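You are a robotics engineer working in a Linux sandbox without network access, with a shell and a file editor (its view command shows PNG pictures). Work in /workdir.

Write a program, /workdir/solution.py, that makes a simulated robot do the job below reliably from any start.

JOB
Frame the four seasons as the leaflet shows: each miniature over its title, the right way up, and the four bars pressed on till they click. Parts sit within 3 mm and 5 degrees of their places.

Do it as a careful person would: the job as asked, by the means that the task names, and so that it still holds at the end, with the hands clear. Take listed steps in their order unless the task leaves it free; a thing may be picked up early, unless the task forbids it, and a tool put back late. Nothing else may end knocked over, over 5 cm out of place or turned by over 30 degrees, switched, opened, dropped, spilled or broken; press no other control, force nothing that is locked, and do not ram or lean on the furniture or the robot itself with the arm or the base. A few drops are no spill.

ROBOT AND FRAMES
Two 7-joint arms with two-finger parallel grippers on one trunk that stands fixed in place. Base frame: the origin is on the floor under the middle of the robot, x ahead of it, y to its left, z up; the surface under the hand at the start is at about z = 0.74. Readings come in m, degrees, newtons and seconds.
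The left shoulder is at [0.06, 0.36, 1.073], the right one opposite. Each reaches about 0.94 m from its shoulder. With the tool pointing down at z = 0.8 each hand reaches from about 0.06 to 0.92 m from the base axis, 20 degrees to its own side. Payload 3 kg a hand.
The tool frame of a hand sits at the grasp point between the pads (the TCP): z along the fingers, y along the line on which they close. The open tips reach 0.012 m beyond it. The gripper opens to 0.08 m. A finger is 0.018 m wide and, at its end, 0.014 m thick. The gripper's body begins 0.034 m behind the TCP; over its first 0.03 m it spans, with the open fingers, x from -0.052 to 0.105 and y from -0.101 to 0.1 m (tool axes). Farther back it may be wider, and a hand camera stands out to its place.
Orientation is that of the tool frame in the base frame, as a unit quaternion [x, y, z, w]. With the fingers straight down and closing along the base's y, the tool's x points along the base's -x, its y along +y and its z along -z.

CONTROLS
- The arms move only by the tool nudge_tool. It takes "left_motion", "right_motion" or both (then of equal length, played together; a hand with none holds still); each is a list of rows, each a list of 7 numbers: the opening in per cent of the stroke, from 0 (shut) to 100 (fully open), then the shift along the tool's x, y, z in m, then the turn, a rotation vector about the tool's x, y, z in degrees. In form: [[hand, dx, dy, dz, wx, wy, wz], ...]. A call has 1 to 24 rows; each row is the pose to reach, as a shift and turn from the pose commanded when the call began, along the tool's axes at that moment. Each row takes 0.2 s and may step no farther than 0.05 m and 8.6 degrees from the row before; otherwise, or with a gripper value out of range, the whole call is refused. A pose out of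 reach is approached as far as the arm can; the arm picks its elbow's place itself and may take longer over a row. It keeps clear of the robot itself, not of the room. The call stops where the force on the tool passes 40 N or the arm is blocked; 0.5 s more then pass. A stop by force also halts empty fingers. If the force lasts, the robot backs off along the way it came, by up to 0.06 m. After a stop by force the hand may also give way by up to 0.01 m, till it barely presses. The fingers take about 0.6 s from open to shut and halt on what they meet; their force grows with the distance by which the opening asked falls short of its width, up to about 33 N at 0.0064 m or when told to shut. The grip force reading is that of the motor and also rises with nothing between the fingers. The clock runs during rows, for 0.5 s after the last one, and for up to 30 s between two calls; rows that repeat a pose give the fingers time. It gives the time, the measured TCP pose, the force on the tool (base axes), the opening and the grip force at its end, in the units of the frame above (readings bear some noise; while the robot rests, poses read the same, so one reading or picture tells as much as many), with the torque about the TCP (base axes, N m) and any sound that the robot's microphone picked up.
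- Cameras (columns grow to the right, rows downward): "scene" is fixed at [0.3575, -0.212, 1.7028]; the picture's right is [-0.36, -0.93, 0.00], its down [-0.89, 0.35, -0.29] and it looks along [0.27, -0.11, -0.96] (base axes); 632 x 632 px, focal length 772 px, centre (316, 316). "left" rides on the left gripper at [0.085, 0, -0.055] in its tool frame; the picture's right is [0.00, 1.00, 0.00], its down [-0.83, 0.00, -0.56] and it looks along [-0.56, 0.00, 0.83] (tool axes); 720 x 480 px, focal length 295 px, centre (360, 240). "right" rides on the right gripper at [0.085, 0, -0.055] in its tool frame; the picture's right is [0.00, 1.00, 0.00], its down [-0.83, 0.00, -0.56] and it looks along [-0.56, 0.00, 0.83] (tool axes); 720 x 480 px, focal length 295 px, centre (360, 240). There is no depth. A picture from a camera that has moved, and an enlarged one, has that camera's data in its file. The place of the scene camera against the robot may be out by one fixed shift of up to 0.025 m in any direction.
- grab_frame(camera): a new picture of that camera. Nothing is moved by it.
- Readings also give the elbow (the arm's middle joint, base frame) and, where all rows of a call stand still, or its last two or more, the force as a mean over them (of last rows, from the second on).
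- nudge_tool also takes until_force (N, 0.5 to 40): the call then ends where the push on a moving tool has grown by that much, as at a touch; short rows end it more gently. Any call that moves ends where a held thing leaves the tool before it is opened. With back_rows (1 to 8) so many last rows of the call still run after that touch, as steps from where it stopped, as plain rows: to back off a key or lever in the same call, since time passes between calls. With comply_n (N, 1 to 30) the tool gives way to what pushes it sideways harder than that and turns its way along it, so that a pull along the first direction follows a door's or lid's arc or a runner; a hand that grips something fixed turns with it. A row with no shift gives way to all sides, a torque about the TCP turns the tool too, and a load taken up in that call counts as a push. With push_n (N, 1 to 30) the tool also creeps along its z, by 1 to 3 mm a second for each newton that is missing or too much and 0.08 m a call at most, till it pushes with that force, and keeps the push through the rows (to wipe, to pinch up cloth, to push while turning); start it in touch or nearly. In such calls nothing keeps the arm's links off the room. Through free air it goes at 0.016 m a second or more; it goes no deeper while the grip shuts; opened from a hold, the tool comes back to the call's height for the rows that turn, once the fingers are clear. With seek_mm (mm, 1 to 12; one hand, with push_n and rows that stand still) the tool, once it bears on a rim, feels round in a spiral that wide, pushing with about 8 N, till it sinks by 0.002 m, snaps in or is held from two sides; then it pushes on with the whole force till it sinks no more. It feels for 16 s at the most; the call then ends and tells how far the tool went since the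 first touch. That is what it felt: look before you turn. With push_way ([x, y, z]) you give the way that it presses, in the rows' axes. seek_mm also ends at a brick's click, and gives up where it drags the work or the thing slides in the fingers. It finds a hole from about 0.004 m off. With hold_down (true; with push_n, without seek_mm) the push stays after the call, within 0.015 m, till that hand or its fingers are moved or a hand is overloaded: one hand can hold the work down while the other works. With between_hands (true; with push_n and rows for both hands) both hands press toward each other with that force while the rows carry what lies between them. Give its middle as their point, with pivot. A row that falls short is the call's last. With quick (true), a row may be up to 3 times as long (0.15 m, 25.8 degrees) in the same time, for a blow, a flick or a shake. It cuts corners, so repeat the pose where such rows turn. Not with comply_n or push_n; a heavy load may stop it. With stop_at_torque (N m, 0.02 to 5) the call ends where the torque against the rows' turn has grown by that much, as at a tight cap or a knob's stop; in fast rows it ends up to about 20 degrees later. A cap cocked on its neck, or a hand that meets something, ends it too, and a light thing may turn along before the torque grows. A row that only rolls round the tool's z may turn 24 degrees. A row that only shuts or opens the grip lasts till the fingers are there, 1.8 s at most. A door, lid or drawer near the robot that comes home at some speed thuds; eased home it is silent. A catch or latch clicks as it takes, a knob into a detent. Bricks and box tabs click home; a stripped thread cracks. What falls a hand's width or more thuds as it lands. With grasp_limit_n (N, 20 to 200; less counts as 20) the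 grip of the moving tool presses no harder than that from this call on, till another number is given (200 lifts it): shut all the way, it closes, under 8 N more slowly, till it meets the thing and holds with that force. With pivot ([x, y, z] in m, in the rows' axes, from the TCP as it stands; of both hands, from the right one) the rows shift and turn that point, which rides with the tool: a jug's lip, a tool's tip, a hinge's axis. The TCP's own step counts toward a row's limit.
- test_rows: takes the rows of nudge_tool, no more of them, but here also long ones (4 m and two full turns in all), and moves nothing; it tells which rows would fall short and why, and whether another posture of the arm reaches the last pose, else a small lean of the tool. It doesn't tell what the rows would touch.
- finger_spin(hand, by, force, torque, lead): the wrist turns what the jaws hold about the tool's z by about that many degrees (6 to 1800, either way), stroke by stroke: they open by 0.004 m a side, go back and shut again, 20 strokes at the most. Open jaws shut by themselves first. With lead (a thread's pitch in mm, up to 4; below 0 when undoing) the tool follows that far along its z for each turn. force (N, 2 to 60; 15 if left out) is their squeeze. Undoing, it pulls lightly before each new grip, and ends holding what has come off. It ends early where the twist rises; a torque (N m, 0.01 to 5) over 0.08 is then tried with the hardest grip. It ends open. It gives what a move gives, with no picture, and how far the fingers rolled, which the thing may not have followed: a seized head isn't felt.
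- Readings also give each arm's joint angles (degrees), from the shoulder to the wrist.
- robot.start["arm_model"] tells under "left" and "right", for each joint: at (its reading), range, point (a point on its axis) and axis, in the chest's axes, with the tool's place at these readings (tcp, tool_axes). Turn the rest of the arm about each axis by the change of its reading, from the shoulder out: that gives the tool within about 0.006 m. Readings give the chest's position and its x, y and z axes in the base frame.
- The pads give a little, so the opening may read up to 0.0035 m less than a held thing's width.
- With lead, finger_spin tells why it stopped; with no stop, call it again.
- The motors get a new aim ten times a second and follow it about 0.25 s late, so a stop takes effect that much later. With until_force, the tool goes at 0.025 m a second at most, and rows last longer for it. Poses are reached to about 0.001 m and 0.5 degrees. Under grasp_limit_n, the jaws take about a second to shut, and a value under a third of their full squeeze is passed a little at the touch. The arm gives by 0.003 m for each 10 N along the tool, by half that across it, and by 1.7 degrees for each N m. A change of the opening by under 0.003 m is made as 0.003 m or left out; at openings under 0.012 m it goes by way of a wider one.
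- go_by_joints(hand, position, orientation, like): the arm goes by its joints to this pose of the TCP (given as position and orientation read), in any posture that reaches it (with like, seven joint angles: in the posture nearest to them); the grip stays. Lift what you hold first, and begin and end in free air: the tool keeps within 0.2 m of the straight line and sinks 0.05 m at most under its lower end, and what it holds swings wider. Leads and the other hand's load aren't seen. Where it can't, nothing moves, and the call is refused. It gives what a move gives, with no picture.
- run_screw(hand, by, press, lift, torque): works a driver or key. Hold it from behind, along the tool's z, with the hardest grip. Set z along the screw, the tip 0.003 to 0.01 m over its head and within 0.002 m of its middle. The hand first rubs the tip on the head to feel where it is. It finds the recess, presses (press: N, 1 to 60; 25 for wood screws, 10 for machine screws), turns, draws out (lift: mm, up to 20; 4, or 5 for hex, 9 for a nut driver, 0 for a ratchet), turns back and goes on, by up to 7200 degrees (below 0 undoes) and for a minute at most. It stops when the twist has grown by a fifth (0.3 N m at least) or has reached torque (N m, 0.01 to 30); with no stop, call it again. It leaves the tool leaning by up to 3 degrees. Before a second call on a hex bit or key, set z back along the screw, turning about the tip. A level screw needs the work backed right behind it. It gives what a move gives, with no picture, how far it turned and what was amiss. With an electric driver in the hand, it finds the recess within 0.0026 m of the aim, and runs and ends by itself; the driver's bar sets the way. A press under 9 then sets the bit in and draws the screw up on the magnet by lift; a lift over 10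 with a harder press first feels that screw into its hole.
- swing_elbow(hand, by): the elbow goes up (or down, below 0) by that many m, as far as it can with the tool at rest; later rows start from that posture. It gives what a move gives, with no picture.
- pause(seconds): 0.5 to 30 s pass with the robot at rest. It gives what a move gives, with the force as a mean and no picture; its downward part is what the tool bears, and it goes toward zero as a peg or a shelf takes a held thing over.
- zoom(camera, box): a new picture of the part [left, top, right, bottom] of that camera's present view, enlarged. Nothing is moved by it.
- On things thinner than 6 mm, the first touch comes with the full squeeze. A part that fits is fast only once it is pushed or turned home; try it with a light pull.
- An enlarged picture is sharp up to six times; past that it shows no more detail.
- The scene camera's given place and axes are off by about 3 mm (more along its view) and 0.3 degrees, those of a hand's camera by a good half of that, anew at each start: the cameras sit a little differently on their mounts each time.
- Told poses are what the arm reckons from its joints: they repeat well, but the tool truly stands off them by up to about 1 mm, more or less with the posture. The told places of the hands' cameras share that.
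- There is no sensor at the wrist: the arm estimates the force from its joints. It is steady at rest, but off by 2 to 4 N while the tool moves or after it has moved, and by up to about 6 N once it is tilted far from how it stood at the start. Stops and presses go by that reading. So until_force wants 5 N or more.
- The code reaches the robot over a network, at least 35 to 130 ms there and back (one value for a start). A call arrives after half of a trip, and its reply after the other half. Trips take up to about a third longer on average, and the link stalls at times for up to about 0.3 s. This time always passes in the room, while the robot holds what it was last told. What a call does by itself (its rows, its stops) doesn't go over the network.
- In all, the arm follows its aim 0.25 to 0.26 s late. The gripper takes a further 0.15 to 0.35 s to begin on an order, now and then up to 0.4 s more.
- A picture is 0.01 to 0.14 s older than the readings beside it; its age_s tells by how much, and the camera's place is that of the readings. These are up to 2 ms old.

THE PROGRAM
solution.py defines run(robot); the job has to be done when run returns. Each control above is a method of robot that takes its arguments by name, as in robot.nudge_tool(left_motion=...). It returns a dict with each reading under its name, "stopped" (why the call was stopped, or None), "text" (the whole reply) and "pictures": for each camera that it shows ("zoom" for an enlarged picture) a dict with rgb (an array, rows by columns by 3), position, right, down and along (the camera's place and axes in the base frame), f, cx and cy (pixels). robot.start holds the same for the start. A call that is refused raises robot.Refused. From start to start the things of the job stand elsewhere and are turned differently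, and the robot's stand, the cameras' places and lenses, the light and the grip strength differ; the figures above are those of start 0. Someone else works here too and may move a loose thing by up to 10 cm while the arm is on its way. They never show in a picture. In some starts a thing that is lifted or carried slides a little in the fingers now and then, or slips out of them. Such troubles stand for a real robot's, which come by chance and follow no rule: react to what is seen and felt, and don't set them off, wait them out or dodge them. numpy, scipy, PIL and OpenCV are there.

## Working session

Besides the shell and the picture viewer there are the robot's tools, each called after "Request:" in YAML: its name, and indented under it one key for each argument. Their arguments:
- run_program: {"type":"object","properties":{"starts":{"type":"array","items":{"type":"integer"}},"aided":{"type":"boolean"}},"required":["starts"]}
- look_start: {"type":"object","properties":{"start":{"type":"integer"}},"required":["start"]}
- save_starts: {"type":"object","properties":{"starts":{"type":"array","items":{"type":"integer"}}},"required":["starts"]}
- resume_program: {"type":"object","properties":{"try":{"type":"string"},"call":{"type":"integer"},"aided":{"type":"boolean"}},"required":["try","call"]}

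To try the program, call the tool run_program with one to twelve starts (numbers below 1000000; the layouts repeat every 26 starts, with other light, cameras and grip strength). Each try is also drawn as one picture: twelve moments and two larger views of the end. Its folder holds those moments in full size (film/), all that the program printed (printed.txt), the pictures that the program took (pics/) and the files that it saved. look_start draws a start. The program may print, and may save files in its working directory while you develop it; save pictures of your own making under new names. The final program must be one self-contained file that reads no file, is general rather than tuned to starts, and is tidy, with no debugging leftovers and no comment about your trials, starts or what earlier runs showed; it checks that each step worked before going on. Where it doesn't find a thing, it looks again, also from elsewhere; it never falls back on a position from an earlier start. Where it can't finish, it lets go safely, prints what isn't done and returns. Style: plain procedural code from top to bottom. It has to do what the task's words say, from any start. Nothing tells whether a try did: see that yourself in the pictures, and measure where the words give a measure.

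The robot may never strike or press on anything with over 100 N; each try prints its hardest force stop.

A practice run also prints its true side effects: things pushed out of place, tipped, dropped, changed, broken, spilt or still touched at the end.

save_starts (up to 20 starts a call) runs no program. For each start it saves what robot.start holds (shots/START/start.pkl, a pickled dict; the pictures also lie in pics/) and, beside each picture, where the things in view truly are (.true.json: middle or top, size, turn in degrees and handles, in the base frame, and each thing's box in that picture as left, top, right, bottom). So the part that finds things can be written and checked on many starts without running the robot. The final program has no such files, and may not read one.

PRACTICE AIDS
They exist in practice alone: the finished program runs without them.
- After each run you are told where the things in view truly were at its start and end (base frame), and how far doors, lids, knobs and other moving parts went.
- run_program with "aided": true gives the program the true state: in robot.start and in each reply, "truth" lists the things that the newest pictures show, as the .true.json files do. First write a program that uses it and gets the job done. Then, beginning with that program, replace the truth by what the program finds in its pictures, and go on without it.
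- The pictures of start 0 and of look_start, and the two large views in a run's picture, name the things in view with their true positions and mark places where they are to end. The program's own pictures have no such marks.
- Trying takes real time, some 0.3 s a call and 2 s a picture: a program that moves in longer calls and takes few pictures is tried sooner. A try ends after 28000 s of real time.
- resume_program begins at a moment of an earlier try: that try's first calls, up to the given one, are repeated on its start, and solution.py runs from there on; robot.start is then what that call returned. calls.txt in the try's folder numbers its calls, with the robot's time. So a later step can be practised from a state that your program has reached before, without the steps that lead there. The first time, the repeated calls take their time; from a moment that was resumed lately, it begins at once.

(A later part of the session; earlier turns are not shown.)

```bash
cd /workdir; cat dev/src/p1.py dev/src/p2.py
```

```text
"""Frames the four seasons with the right hand and its camera.

The parts are found in an overview picture and measured close up by fitting their edges.
A part that the upright hand cannot take is first moved to a free spot with a leaning grip.
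A bar that has fallen onto its side or its top is rolled upright with the help of the left hand.
Poses are 4 x 4 matrices; a part's origin is the middle of its underside. Units: m, degrees, N.
"""
import contextlib
import functools
import itertools
from types import SimpleNamespace as Record

import cv2
import numpy as np
from scipy.spatial import cKDTree
from scipy.spatial.transform import Rotation

# ---------------------------------------------------------------- the kit

SEASONS = ("summer", "spring", "winter", "autumn")
BARS = ("long bar", "short bar")
SIZE = {season: np.array([0.068, 0.048, 0.016]) for season in SEASONS}
SIZE["long bar"] = np.array([0.224, 0.018, 0.024])
SIZE["short bar"] = np.array([0.157, 0.018, 0.024])
BOARD = np.array([0.224, 0.194, 0.014])
MAT = np.array([0.1868, 0.1568, 0.019])
WINDOW = np.array([0.0693, 0.0493])
PEGS = [(i * x, j * y) for x, y in ((0.070, 0.088), (0.103, 0.048)) for i in (-1, 1) for j in (-1, 1)]
PEG_TOP = 0.024
CHAMFER, BEVEL = 0.002, 0.0003
STRIPE_WIDTH, STRIPE_INSET = 0.004, 0.001
LEAFLET_LEAN, LEAFLET_LIP = 30.0, 0.005

# A bar on its side (fallen) or on its top (upturned) counts as a kind of its own until it is rolled upright.
UPRIGHT = {f"{state} {bar}": bar for state in ("fallen", "upturned") for bar in BARS}
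SIZE.update({kind: SIZE[bar][[0, 2, 1]] if "fallen" in kind else SIZE[bar] for kind, bar in UPRIGHT.items()})

# Kind and place on the board (x, y, turn), in the order of the leaflet's steps.
SEATS = (("summer", 0.043, 0.039, 0), ("spring", -0.043, 0.039, 0),
         ("winter", 0.043, -0.033, 0), ("autumn", -0.043, -0.033, 0),
         ("long bar", 0, 0.088, 0), ("long bar", 0, -0.088, 0),
         ("short bar", -0.103, 0, 90), ("short bar", 0.103, 0, 90))

# A short bar has little play between the long ones: one end dips in first and is slid up to its
# neighbour, then the other follows. Steps of height, slide toward that end, and dip.
END_FIRST = ((0.030, -0.0015, 3), (0.024, -0.0015, 3), (0.024, 0.0014, 3), (0.020, 0.0008, 0))

# Colours of sky, ground, crown and bush; then those of the other surfaces.
PAINT = {"spring": ((132, 125, 132), (103, 120, 63), (145, 100, 110), (125, 94, 103)),
         "summer": ((100, 130, 142), (62, 90, 33), (64, 100, 55), (45, 76, 62)),
         "autumn": ((92, 95, 120), (131, 96, 43), (140, 84, 38), (85, 42, 54)),
         "winter": ((74, 92, 122), (150, 150, 150), (72, 89, 118), (70, 86, 114))}
TRUNK_RGB, TABLE_RGB, WOOD_RGB = (160, 155, 140), (58, 68, 78), (125, 98, 62)
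MAT_RGB, TITLE_RGB = (155, 148, 130), (110, 105, 92)

# ---------------------------------------------------------------- the robot

SHOULDER = np.array([0.06, -0.36, 1.073])
UPPER_ARM, FOREARM, FOREARM_KINK = 0.3266, 0.3928, 12.1
REACH = (0.27, 0.708)
LEAST_BEND, EASY_BEND = -15, 10
ELBOW_SIZE = (0.111, 0.055)
YAW_RANGE = (-95, 195)
LENS = np.array([[0, -0.82679, -0.56251, 0.085], [1, 0, 0, 0], [0, -0.56251, 0.82679, -0.055], [0, 0, 0, 1]])
CLEAR_SIGHT = np.array([-0.375, 0, 0.927])
STROKE = 0.08
TIP = 0.012
APPROACH = 0.04
DOWN = np.diag([-1.0, 1.0, -1.0, 1.0])
HAND_BOXES = (((-0.022, -0.102, -0.110), (0.022, 0.102, -0.040)),   # body
              ((-0.022, -0.096, -0.040), (0.022, 0.096, -0.034)),   # its rounded front
              ((-0.055, -0.020, -0.085), (0.030, 0.020, -0.043)),   # box at its back
              ((0.078, -0.016, -0.084), (0.112, 0.016, -0.048)),    # camera
              ((-0.048, -0.048, -0.290), (0.048, 0.048, -0.110)))   # wrist

# ---------------------------------------------------------------- the work place

TABLE_HEIGHT = 0.74
AREA = (0.24, 1.02, -0.70, 0.20)
CLUTTER_HEIGHT = 0.056
LEFT_REST = (0.40, 0.35, 1.08, 0, 0, 0)
HANDOVER = (0.48, -0.18, 0.91, 90)
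OVERVIEWS = ((0.62, -0.24, 1.24, 0, 15, 0), (0.66, -0.30, 1.20, 0, 8, 0),
             (0.62, -0.12, 1.22, 20, 12, 0), (0.52, -0.20, 1.24, 0, 15, 0))
OVERVIEW_BOX = (105, 0, 615, 340)
TURNING_SPOTS = ((0.54, -0.22), (0.64, -0.26))
CALIBRATION_VIEWS = ((-75, 15), (0, 15), (0, -15), (80, 20), (100, -10), (175, 20))


class Trouble(Exception):
    """A step did not go as planned; the table has to be looked at anew."""


# ---------------------------------------------------------------- poses and boxes

def shift(x=0.0, y=0.0, z=0.0):
    pose = np.eye(4)
    pose[:3, 3] = x, y, z
    return pose


def twist(vector):
    """The pose with the given shift (first three) and rotation vector in degrees (last three)."""
    pose = shift(*vector[:3])
    pose[:3, :3] = Rotation.from_rotvec(vector[3:], degrees=True).as_matrix()
    return pose


def untwist(pose):
    return np.r_[pose[:3, 3], Rotation.from_matrix(pose[:3, :3]).as_rotvec(degrees=True)]


def turn(x=0.0, y=0.0, z=0.0):
    return twist([0, 0, 0, x, y, z])


def lying(x, y, z, yaw):
    return twist([x, y, z, 0, 0, yaw])


def between(first, second):
    """The second pose as seen from the first."""
    return np.linalg.inv(first) @ second


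def placed(pose, points):
    return np.asarray(points) @ pose[:3, :3].T + pose[:3, 3]


def local(pose, points):
    return (np.asarray(points) - pose[:3, 3]) @ pose[:3, :3]


def yaw_of(pose):
    return np.degrees(np.arctan2(pose[1, 0], pose[0, 0]))


def unit(vector):
    return vector / np.linalg.norm(vector)


def angle_between(first, second):
    return np.degrees(np.arccos(np.clip(unit(first) @ unit(second), -1, 1)))


def wrapped(angle, low=-180.0):
    return (angle - low) % 360 + low


def block(pose, size):
    """The box (pose, low corner, high corner) of a thing that stands on its origin."""
    return pose, np.array(size) * (-0.5, -0.5, 0), np.array(size) * (0.5, 0.5, 1)


def corners(box):
    return placed(box[0], list(itertools.product(*zip(box[1], box[2]))))


def hand_boxes(pose, opening):
    """Pads, fingers and the rest of the hand as boxes."""
    boxes = []
    for side in (-1, 1):
        for half, near, far, back, front in ((0.009, 0, 0.014, -0.005, TIP),
                                             (0.011, 0.006, 0.021, -0.015, -0.005),
                                             (0.012, 0.010, 0.027, -0.034, -0.015)):
            low, high = sorted(side * (opening / 2 + np.array([near, far])))
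            boxes.append(((-half, low, back), (half, high, front)))
    return [(pose, np.array(low), np.array(high)) for low, high in boxes + list(HAND_BOXES)]


def hidden(eye, points, boxes, margin=0.0):
    """Tells for each point whether one of the boxes lies between it and the eye."""
    blocked = np.zeros(len(points), bool)
    for pose, low, high in boxes:
        start = local(pose, eye)
        ray = local(pose, points) - start + 1e-9
        one, other = (low - margin - start) / ray, (high + margin - start) / ray
        enter, leave = np.minimum(one, other).max(1), np.maximum(one, other).min(1)
        blocked |= (enter < leave) & (enter > 0) & (enter < 1)
    return blocked


def gap_to(box, points):
    """How far the points lie outside the box (below 0: inside)."""
    inside = local(box[0], points)
    return np.maximum(box[1] - inside, inside - box[2]).max(-1)


# ---------------------------------------------------------------- pictures

def make_view(picture, screen):
    """A picture with its camera's told pose, its colour gradients and the boxes that screen it."""
    told = shift(*picture["position"])
    axes = np.column_stack([picture[name] for name in ("right", "down", "along")])
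    told[:3, :3] = Rotation.from_matrix(axes).as_matrix()
    rgb = np.asarray(picture["rgb"], np.float32)
    smooth = cv2.GaussianBlur(rgb, (0, 0), 0.7)
    slopes = [cv2.Sobel(smooth, cv2.CV_32F, dx, 1 - dx, scale=1 / 8) for dx in (1, 0)]
    return Record(rgb=rgb, slopes=slopes, told=told, f=picture["f"], screen=screen,
                  centre=np.array([picture["cx"], picture["cy"]]))


def project(view, camera, points):
    seen = local(camera, points)
    return view.centre + view.f * seen[..., :2] / np.maximum(seen[..., 2:], 1e-4)


def in_picture(view, pixels, margin=0.0):
    size = np.array(view.rgb.shape[1::-1])
    return ((pixels > margin) & (pixels < size - margin)).all(-1)


def sample(image, pixels):
    pixels = np.clip(pixels - 0.5, -10, 10000).astype(np.float32)
    return cv2.remap(image, pixels, None, cv2.INTER_CUBIC, borderMode=cv2.BORDER_REPLICATE)


def tones(rgb):
    """Brightness, warmth and greenness as logarithms: exposure and colour cast only add to them."""
    red, green, blue = np.moveaxis(np.log(np.maximum(np.asarray(rgb, np.float32), 0) + 8), -1, 0)
    return np.stack([(red + green + blue) / 3, red - blue, 1.5 * green - 0.75 * (red + blue)], -1)


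def plan_view(view, camera, area, height, cell):
    """The picture laid out on a level plane: columns along x, rows along y."""
    xs, ys = np.arange(area[0], area[1], cell), np.arange(area[2], area[3], cell)
    points = np.stack([*np.meshgrid(xs, ys), np.full((len(ys), len(xs)), height)], -1)
    pixels = project(view, camera, points)
    seen = in_picture(view, pixels)
    seen[seen] = ~hidden(camera[:3, 3], points[seen], view.screen, 0.002)
    blur = 0.4 * cell * view.f / max(camera[2, 3] - height, 0.05)
    rgb = sample(cv2.GaussianBlur(view.rgb, (0, 0), blur), pixels)
    if seen.any():
        rgb[~seen] = np.median(rgb[seen], axis=0)
    return Record(rgb=rgb, tones=tones(rgb), seen=seen, points=points, cell=cell)


# ---------------------------------------------------------------- finding things roughly

def canvas(size, rim, cell):
    """Coordinates, four to a cell, over a rectangle and a rim round it."""
    counts = np.round((np.array(size[:2]) + 2 * rim) / cell).astype(int) * 4
    return np.meshgrid(*[(np.arange(n) - (n - 1) / 2) * cell / 4 for n in counts])


def shrunk(rgb):
    small = cv2.resize(rgb, None, fx=0.25, fy=0.25, interpolation=cv2.INTER_AREA)
    return tones(cv2.GaussianBlur(small, (0, 0), 0.6))


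def miniature_pattern(season, cell):
    """The painting: birches left, a bush right, ground below; with some table round it."""
    x, y = canvas(SIZE[season], 0.005, cell)
    sky, ground, crown, bush = PAINT[season]
    rgb = np.full((*x.shape, 3), sky, np.float32)
    rgb[y < -0.011] = ground
    rgb[np.hypot((x - 0.019) / 0.011, (y + 0.005) / 0.008) < 1] = bush
    rgb[np.hypot((x + 0.0105) / 0.020, (y - 0.0065) / 0.0155) < 1] = crown
    for trunk in (-0.016, -0.0105, -0.005):
        rgb[(abs(x - trunk) < 0.0006) & (abs(y - 0.001) < 0.015)] = TRUNK_RGB
    rgb[(abs(x) > SIZE[season][0] / 2) | (abs(y) > SIZE[season][1] / 2)] = TABLE_RGB
    return shrunk(rgb)


def board_pattern(cell, filled):
    """The board with its mat and titles, and with the parts of the filled seats."""
    x, y = canvas(BOARD, 0.006, cell)
    rgb = np.full((*x.shape, 3), TABLE_RGB, np.float32)
    rgb[(abs(x) < BOARD[0] / 2) & (abs(y) < BOARD[1] / 2)] = WOOD_RGB
    rgb[(abs(x) < MAT[0] / 2) & (abs(y) < MAT[1] / 2)] = MAT_RGB
    for seat, (kind, left, up, yaw) in enumerate(SEATS):
        half = SIZE[kind][1::-1] / 2 if yaw else SIZE[kind][:2] / 2
        inside = (abs(x - left) < half[0]) & (abs(y - up) < half[1])
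        if kind in SEASONS:
            rgb[inside] = np.mean(PAINT[kind], axis=0) if seat in filled else WOOD_RGB
            rgb[(abs(x - left) < 0.026) & (abs(y - up + 0.0325) < 0.0045)] = TITLE_RGB
        elif seat in filled:
            rgb[inside] = np.array(WOOD_RGB) * 0.55
    return shrunk(rgb)


def strip_pattern(kind, cell):
    x, y = canvas(SIZE[kind], 0.02, cell)
    return np.float32((abs(x) < SIZE[kind][0] / 2) & (abs(y) < SIZE[kind][1] / 2))[2::4, 2::4]


def best_matches(plan, patterns, step, allowed):
    """For each pattern: the score, middle and turn of its best match where the middle is allowed."""
    rows, columns = plan.seen.shape
    side = int(np.hypot(rows, columns))
    best = {name: (-1.0, plan.points[0, 0], 0.0) for name in patterns}
    for yaw in np.arange(0, 180, step):
        warp = cv2.getRotationMatrix2D(((columns - 1) / 2, (rows - 1) / 2), yaw, 1)
        warp[:, 2] += (side - columns) / 2, (side - rows) / 2
        image = cv2.warpAffine(plan.tones, warp, (side, side), borderMode=cv2.BORDER_REPLICATE)
        mask = cv2.warpAffine(allowed.astype(np.uint8), warp, (side, side), flags=cv2.INTER_NEAREST)
        for (name, pattern), flip in itertools.product(patterns.items(), (0, 180)):
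            height, width = pattern.shape[:2]
            left, top, wide, high = cv2.boundingRect(mask)
            left, top = max(left - width // 2, 0), max(top - height // 2, 0)
            part = image[top:top + high + height - 1, left:left + wide + width - 1]
            if part.shape[0] < height or part.shape[1] < width:
                continue
            scores = cv2.matchTemplate(part, np.rot90(pattern, flip // 90).copy(), cv2.TM_CCOEFF_NORMED)
            scores *= mask[top + height // 2:, left + width // 2:][:len(scores), :scores.shape[1]]
            _, score, _, (column, row) = cv2.minMaxLoc(scores)
            if score > best[name][0]:
                middle = (left + column + (width - 1) / 2, top + row + (height - 1) / 2, 1)
                offset = cv2.invertAffineTransform(warp) @ middle * plan.cell
                best[name] = score, plan.points[0, 0] + (*offset, 0), yaw + flip
    return best


def find_stripes(plan, allowed):
    """Thin, straight lines on a dark ground, gold or glaring white, as (middle, turn, length)."""
    light = cv2.GaussianBlur(np.log(plan.rgb[..., :2].mean(-1).clip(0) + 8), (0, 0), 0.7)
    disc = cv2.getStructuringElement(cv2.MORPH_ELLIPSE, (int(0.013 / plan.cell) | 1,) * 2)
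    ridge = cv2.morphologyEx(light, cv2.MORPH_TOPHAT, disc)
    warmth = cv2.GaussianBlur(plan.tones[..., 1], (0, 0), 1) - np.median(plan.tones[..., 1])
    gold = (ridge > 0.25) & ((warmth > 0.15) | (light > np.median(light) + 0.3)) & allowed
    stripes = []
    lines = cv2.HoughLinesP(gold.astype(np.uint8), 1, np.pi / 360, int(0.06 / plan.cell),
                            minLineLength=0.10 / plan.cell, maxLineGap=0.003 / plan.cell)
    points, weights = plan.points[gold], ridge[gold]
    for line in [] if lines is None else lines[:, 0]:
        ends = plan.points[line[1], line[0]], plan.points[line[3], line[2]]
        middle, along = np.mean(ends, axis=0), (ends[1] - ends[0]) / np.linalg.norm(ends[1] - ends[0])
        for _ in range(3):
            near = np.flatnonzero(abs(np.cross(points - middle, along)[:, 2]) < 0.0025)
            near = near[np.argsort((points[near] - middle) @ along)]
            steps = (points[near] - middle) @ along
            runs = np.r_[0, np.cumsum(np.diff(steps) > 0.0045)]
            near = near[runs == runs[abs(steps).argmin()]]
            middle = np.average(points[near], axis=0, weights=weights[near])
            along = np.linalg.svd(points[near] - middle, full_matrices=False)[2][0]
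< truncated lines 336-356 >
...foot + 0.02) & (y < wall + 0.18)].max(initial=wall)
    front = np.median(np.where(bare, x, np.inf).min(1)[across])
    return wall, side, foot, front, bare


# ---------------------------------------------------------------- measuring things exactly

# When an edge is sought, by the sine of the angle under which the side below it is seen.
ALWAYS, SIDE_HIDDEN, SIDE_SEEN = (-1, 1), (-1, 0.01), (0.01, 1)
SIDE_GLIMPSED, SIDE_SHOWN = (0.01, 0.5), (0.12, 1)
BEVEL_HIDDEN, BEVEL_SHOWN = (-1, -0.65), (-0.65, 1)

# How the colour changes outward across an edge.
ANY_CHANGE, LESS_BLUE, LESS_WARM = (0, 0, 0), (0, 0, -1), (-0.7, 0, 0.7)
LESS_GOLD, LESS_BROWN = (-0.7, -0.7, 0), (-0.4, 0, 1.2)

# How far a pose may be off its guess: shifts, then turns.
LYING_FLAT = (0.01, 0.01, 0.0005, 0.2, 0.2, 5)
NEARLY_FLAT = (0.01, 0.01, 0.003, 1, 1, 5)
PROPPED_MINIATURE = (0.02, 0.02, 0.02, 15, 15, 10)
PROPPED_BAR = (0.01, 0.005, 0.002, 0.3, 1.5, 3)
TRIANGULATED = (0.005, 0.0005, 0.0005, 0.3, 0.3, 0.3)
HELD_SQUARE = (0.005, 0.002, 0.004, 0.5, 4, 0.5)
IN_SEAT = (0.0006, 0.0006, 0.00001, 0.01, 0.01, 0.5)

# The sizes of detail, in mm, by which a painting is first found and then located exactly.
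COARSE, FINE = (0.7, 5), (0.5, 1.5)


def rectangle(pose, size, when, change, spacing=0.005, inward=False):
    """Edge marks round a rectangle, one a row: point, way along, way out, when seen, colour change."""
    marks = []
    for axis, side in itertools.product((0, 1), (-1, 1)):
        along, out = np.eye(3)[axis], np.eye(3)[1 - axis] * side
        count = max(int(size[axis] / spacing), 4 if size[axis] > 0.01 else 1)
        for step in ((np.arange(count) + 0.5) / count - 0.5) * (size[axis] - 0.003):
            point = along * step + out * size[1 - axis] / 2
            marks.append([*placed(pose, point), *pose[:3, :3] @ along,
                          *pose[:3, :3] @ (-out if inward else out), *when, *change])
    return np.array(marks)


def top_marks(pose, kind, spacing=0.005):
    """The rim of a miniature's painting, or the sides of a bar's stripe."""
    size, top = SIZE[kind], pose @ shift(z=SIZE[kind][2])
    if kind in SEASONS:
        return np.vstack([rectangle(top, size - 2 * BEVEL, SIDE_HIDDEN, ANY_CHANGE, spacing),
                          rectangle(top @ shift(z=-BEVEL), size, SIDE_SEEN, ANY_CHANGE, spacing)])
    return rectangle(top, (size[0], STRIPE_WIDTH), ALWAYS, LESS_GOLD, spacing)[:-2]


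def part_marks(kind):
    size = SIZE[kind]
    if kind in SEASONS:
        sides = rectangle(shift(z=CHAMFER), size, SIDE_SHOWN, ANY_CHANGE)
        return np.vstack([top_marks(shift(), kind, 0.003), sides])
    if kind in UPRIGHT:
        return rectangle(shift(z=size[2]), size - 0.0003, ALWAYS, ANY_CHANGE, 0.004)
    sides = rectangle(shift(z=size[2]), size - 0.0005, SIDE_HIDDEN, LESS_BROWN)
    return np.vstack([top_marks(shift(), kind), sides[sides[:, 3] != 0]])


def bevel_marks(kind):
    """A miniature's outline as it shows from close by, where its pale bevel stands out from the table."""
    size = SIZE[kind]
    return np.vstack([rectangle(shift(z=size[2] - BEVEL), size, BEVEL_SHOWN, LESS_GOLD, 0.002),
                      rectangle(shift(z=size[2]), size - 2 * BEVEL, BEVEL_HIDDEN, ANY_CHANGE, 0.002)])


def moved_marks(pose, marks):
    return np.hstack([placed(pose, marks[:, :3]), marks[:, 3:6] @ pose[:3, :3].T,
                      marks[:, 6:9] @ pose[:3, :3].T, marks[:, 9:]])


def seat_on_board(seat):
    _, x, y, yaw = SEATS[seat]
    return lying(x, y, BOARD[2], yaw)


def board_marks(filled):
    """The edges of the board, and those of the parts that lie in its seats at the given poses."""
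    marks = [rectangle(shift(z=MAT[2]), MAT, ALWAYS, LESS_BLUE),
             rectangle(shift(z=BOARD[2] - 0.0002), BOARD, SIDE_HIDDEN, LESS_WARM),
             rectangle(shift(z=BOARD[2] - 0.0002), BOARD - 0.0007, SIDE_GLIMPSED, LESS_GOLD)]
    for seat, (kind, x, y, _) in enumerate(SEATS):
        if seat in filled:
            marks.append(top_marks(filled[seat], kind))
        elif kind in SEASONS:
            marks.append(rectangle(shift(x, y, MAT[2]), WINDOW, SIDE_HIDDEN, LESS_BLUE, inward=True))
    return np.vstack(marks)


def find_edges(view, marks, pose, boxes, reach):
    """Searches across each visible mark for its edge; gives marks, edge pixels, normals, strengths."""
    camera = view.camera
    eye, points = camera[:3, 3], placed(pose, marks[:, :3])
    along, out = marks[:, 3:6] @ pose[:3, :3].T, marks[:, 6:9] @ pose[:3, :3].T
    facing = ((eye - points) * out).sum(1) / np.linalg.norm(eye - points, axis=1)
    due = (facing > marks[:, 9]) & (facing < marks[:, 10]) & in_picture(view, project(view, camera, points), 4)
    due &= ~hidden(eye, points, view.screen, 0.0015) & ~hidden(eye, points, boxes, 0.001)
    marks, points, along, out = marks[due], points[due], along[due], out[due]
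    if not len(marks):
        return marks, np.zeros((0, 2)), np.zeros((0, 2)), np.zeros(0)
    pixels = project(view, camera, points)
    tangent = project(view, camera, points + 0.001 * along) - pixels
    normal = tangent[:, ::-1] * (1, -1) / np.linalg.norm(tangent, axis=1, keepdims=True)
    normal *= np.sign(((project(view, camera, points + 0.001 * out) - pixels) * normal).sum(1))[:, None]
    radius = np.maximum(reach * view.f / np.linalg.norm(eye - points, axis=1), 2.0)
    steps = np.linspace(-1, 1, 49)
    probes = pixels[:, None] + (radius[:, None] * steps)[..., None] * normal[:, None]
    change = np.mean([sample(view.slopes[axis], probes + k * tangent[:, None]) * normal[:, axis, None, None]
                      for k in (-1.2, -0.6, 0, 0.6, 1.2) for axis in (0, 1)], axis=0) * 2
    strength = np.where(marks[:, 11:].any(1)[:, None], (change * marks[:, None, 11:]).sum(-1),
                        np.linalg.norm(change, axis=-1))
    peaks = (strength[:, 1:-1] >= strength[:, :-2]) & (strength[:, 1:-1] > strength[:, 2:])
    best = (np.where(peaks, strength[:, 1:-1], 0) * (1 - 0.6 * steps[1:-1] ** 2)).argmax(1)
    rows = np.arange(len(marks))
    before, at, after = (strength[rows, best + k] for k in range(3))
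    offset = np.clip(0.5 * (after - before) / np.maximum(2 * at - before - after, 1e-6), -0.5, 0.5)
    found = pixels + (radius * (steps[best + 1] + offset * (steps[1] - steps[0])))[:, None] * normal
    return marks, found, normal, np.where(peaks[rows, best], at, 0)


def misses(view, camera, pose, edges):
    """By how many pixels each mark misses its edge."""
    marks, found, normal, _ = edges
    return ((project(view, camera, placed(pose, marks[:, :3])) - found) * normal).sum(1)


def adjust(errors, values, spread, trust, tolerance):
    """Robust least squares; the values are expected to be near 0, within their spread."""
    for _ in range(5):
        now = errors(values)
        slopes = 25 * np.column_stack([errors(values + step) - errors(values - step) for step in np.diag(spread / 50)])
        weighted = slopes.T * trust / (1 + (now / tolerance) ** 2) ** 2
        values = values - spread * np.linalg.solve(weighted @ slopes + np.eye(len(values)),
                                                   weighted @ now + values / spread)
    return values


def trust_in(edges):
    return np.clip(edges[3] / 4 - 0.25, 0, 1)


def settle(view, marks, guess, spread, boxes, reach):
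    """Moves the guessed pose onto the edges; gives the pose and the share of marks that agree."""
    values, spread = np.zeros(6), np.array(spread, float)
    pixel = np.linalg.norm(view.camera[:3, 3] - guess[:3, 3]) / view.f
    for radius in [reach, reach] + [r for r in (0.004, 0.002, 0.001) if r < reach] + [0.0007]:
        edges = find_edges(view, marks, guess @ twist(values), boxes, radius)
        if len(edges[0]) < 15:
            return guess, 0.0
        values = adjust(lambda v: misses(view, view.camera, guess @ twist(v), edges), values, spread,
                        trust_in(edges), max(radius / pixel, 1.2))
    pose = guess @ twist(values)
    edges = find_edges(view, marks, pose, boxes, 0.0015)
    if len(edges[0]) < 15:
        return guess, 0.0
    agree = (abs(misses(view, view.camera, pose, edges)) < max(0.0004 / pixel, 0.8)) & (edges[3] > 2)
    lengthwise = abs(edges[0][:, 3:6] @ marks[0, 3:6]) > 0.7
    return pose, np.mean([agree[group].mean() for group in (lengthwise, ~lengthwise) if group.sum() > 3])


def fit(view, marks, guess, spread, boxes, reach):
    """The best pose from searches of growing width round the guess, with its quality."""
    results = []
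    for width in (0.001, 0.002, 0.004, 0.008, 0.016):
        if width <= reach and all(quality < 0.93 for _, quality in results):
            results.append(settle(view, marks, guess, spread, boxes, width))
    return max(results, key=lambda result: result[1])


def stripe_slide(view, kind, pose, boxes):
    """How far the bar lies along itself from the pose, by its stripe's ends; None if none is seen.

    The stripe stands out by its yellow in the shade, and by its brightness where it glares.
    """
    length, _, height = SIZE[kind]
    steps, across = np.arange(-150, 151) * 0.0001, np.arange(-12, 13) * 0.0005
    slides, weights = [], []
    for side in (-1, 1):
        x, y = np.meshgrid(side * (length / 2 - STRIPE_INSET + steps), across)
        points = placed(pose, np.stack([x, y, np.full_like(x, height)], -1))
        pixels = project(view, view.camera, points)
        colour = tones(sample(view.rgb, pixels))
        light, warmth, greenness = (colour[abs(across) < 0.0013].mean(0) - colour[abs(across) > 0.0033].mean(0)).T
        stripe = np.maximum(0.75 * warmth + greenness / 3, light).clip(0)
        drop = np.convolve(stripe, np.repeat([-1, 1], 30) / 30, "valid")
        end = drop.argmax() + 30
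        seen = in_picture(view, pixels[12, end], 3)
        seen &= not hidden(view.camera[:3, 3], points[12, [end]], view.screen + boxes, 0.002).any()
        if seen and drop.max() > 0.3 * max(stripe[:end].mean(), 0.3) and 0 < drop.argmax() < len(drop) - 1:
            slides.append(side * steps[end])
            weights.append(np.sum((pixels[12, end + 5] - pixels[12, end - 5]) ** 2))
    return np.average(slides, weights=weights) if slides else None


def top_lines(view, kind, pose, offsets):
    """The brightness along lines on the top of a bar at this pose, and whether they are all in the picture."""
    length, _, height = SIZE[kind]
    x, y = np.meshgrid(np.linspace(-0.45, 0.45, 100) * length, offsets)
    pixels = project(view, view.camera, placed(pose, np.stack([x, y, np.full_like(x, height)], -1)))
    return tones(sample(view.rgb, pixels))[..., 0], in_picture(view, pixels).all()


def lacks_stripe(view, kind, pose):
    (left, middle, right), seen = top_lines(view, kind, pose, (-0.0055, 0, 0.0055))
    return seen and np.quantile(middle - np.maximum(left, right), 0.6) < 0.15


def shows_holes(view, kind, pose):
    """Tells whether each half of the bar's top has a dark spot, as the holes for the pegs are."""
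    lines, _ = top_lines(view, kind, pose, (-0.004, -0.002, 0, 0.002, 0.004))
    return all((np.median(half, axis=1) - half.min(1)).max() > 0.6 for half in np.hsplit(lines, 2))


def fit_bar(view, kind, frame, offset, spread, boxes, reach, needs_end=True):
    """Finds a bar near frame @ offset by its sides and its stripe; gives the moved frame and the quality."""
    marks = moved_marks(offset, part_marks(kind))
    if kind in UPRIGHT:
        return fit(view, marks, frame, spread, boxes, reach)
    for width in (reach, 0.001):
        frame, quality = fit(view, marks, frame, spread, boxes, width)
        slide = stripe_slide(view, kind, frame @ offset, boxes)
        if slide is None:
            return frame, 0.0 if needs_end else quality
        frame = frame @ offset @ shift(slide) @ np.linalg.inv(offset)
    return frame, quality


def face_picture(view, rgb, pose, rim=0.0):
    """The painting of a miniature at this pose as seen straight on, a millimetre to a cell."""
    size = SIZE[SEASONS[0]]
    x, y = (grid[1::4, 1::4] + 0.001 / 8 for grid in canvas(size, rim - 0.001, 0.001))
    points = placed(pose, np.stack([x, y, np.full_like(x, size[2])], -1))
    return tones(sample(rgb, project(view, view.camera, points)))


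def softened(view, pose):
    """The picture, blurred to about a millimetre at the pose."""
    return cv2.GaussianBlur(view.rgb, (0, 0), 0.0005 * view.f / np.linalg.norm((view.camera - pose)[:3, 3]))


def detail(face, band=COARSE):
    """The pattern of a face without its shading, scaled to unit contrast."""
    pattern = cv2.GaussianBlur(face, (0, 0), band[0]) - cv2.GaussianBlur(face, (0, 0), band[1])
    return pattern / (pattern.std() + 1e-6)


def best_slide(view, rgb, wanted, pose, rim):
    """The shift along its face, up to the rim, at which the pose best shows the wanted detail; with its score."""
    around = detail(face_picture(view, rgb, pose, rim))
    _, score, _, place = cv2.minMaxLoc(cv2.matchTemplate(around, wanted, cv2.TM_CCOEFF_NORMED))
    return score, shift(*(np.array(place) * 0.001 - rim))


def fit_face(view, face, frame, offset, spread, starts=((0,) * 6,)):
    """Finds a known painting near frame @ offset; gives the moved frame and the likeness."""
    rgb, wanted = softened(view, frame @ offset), {band: detail(face, band) for band in (COARSE, FINE)}
    candidates = []
    for start in starts:
        score, slide = best_slide(view, rgb, wanted[COARSE], frame @ twist(start) @ offset, 0.016)
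        candidates.append((score, untwist(twist(start) @ offset @ slide @ np.linalg.inv(offset))))

    def errors(band, values):
        return (detail(face_picture(view, rgb, frame @ twist(values) @ offset), band) - wanted[band]).ravel()

    def refined(band, values):
        for _ in range(2):
            values = adjust(functools.partial(errors, band), values, np.array(spread), 0.1, 3.0)
        return values

    def likeness(values):
        return 1 - np.mean(errors(COARSE, values) ** 2) / 2

    candidates = sorted(candidates, key=lambda candidate: -candidate[0])[:3]
    values = refined(FINE, max((refined(COARSE, values) for _, values in candidates), key=likeness))
    return frame @ twist(values), likeness(values)


def seek_face(view, face, point):
    """Finds a known painting within 0.03 m of the point, however it is turned or tilted."""
    rgb, wanted, candidates = softened(view, shift(*point)), detail(face), []
    leans = [shift()] + [turn(22 * np.cos(way), 22 * np.sin(way)) for way in np.radians(range(0, 360, 45))]
    for yaw, lean in itertools.product(range(0, 360, 12), leans):
        pose = lying(*point, yaw) @ lean
        score, slide = best_slide(view, rgb, wanted, pose, 0.03)
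        candidates.append((score, pose @ slide))
    return max((fit_face(view, face, pose, np.eye(4), PROPPED_MINIATURE)
                for _, pose in sorted(candidates, key=lambda candidate: -candidate[0])[:4]),
               key=lambda result: result[1])
```

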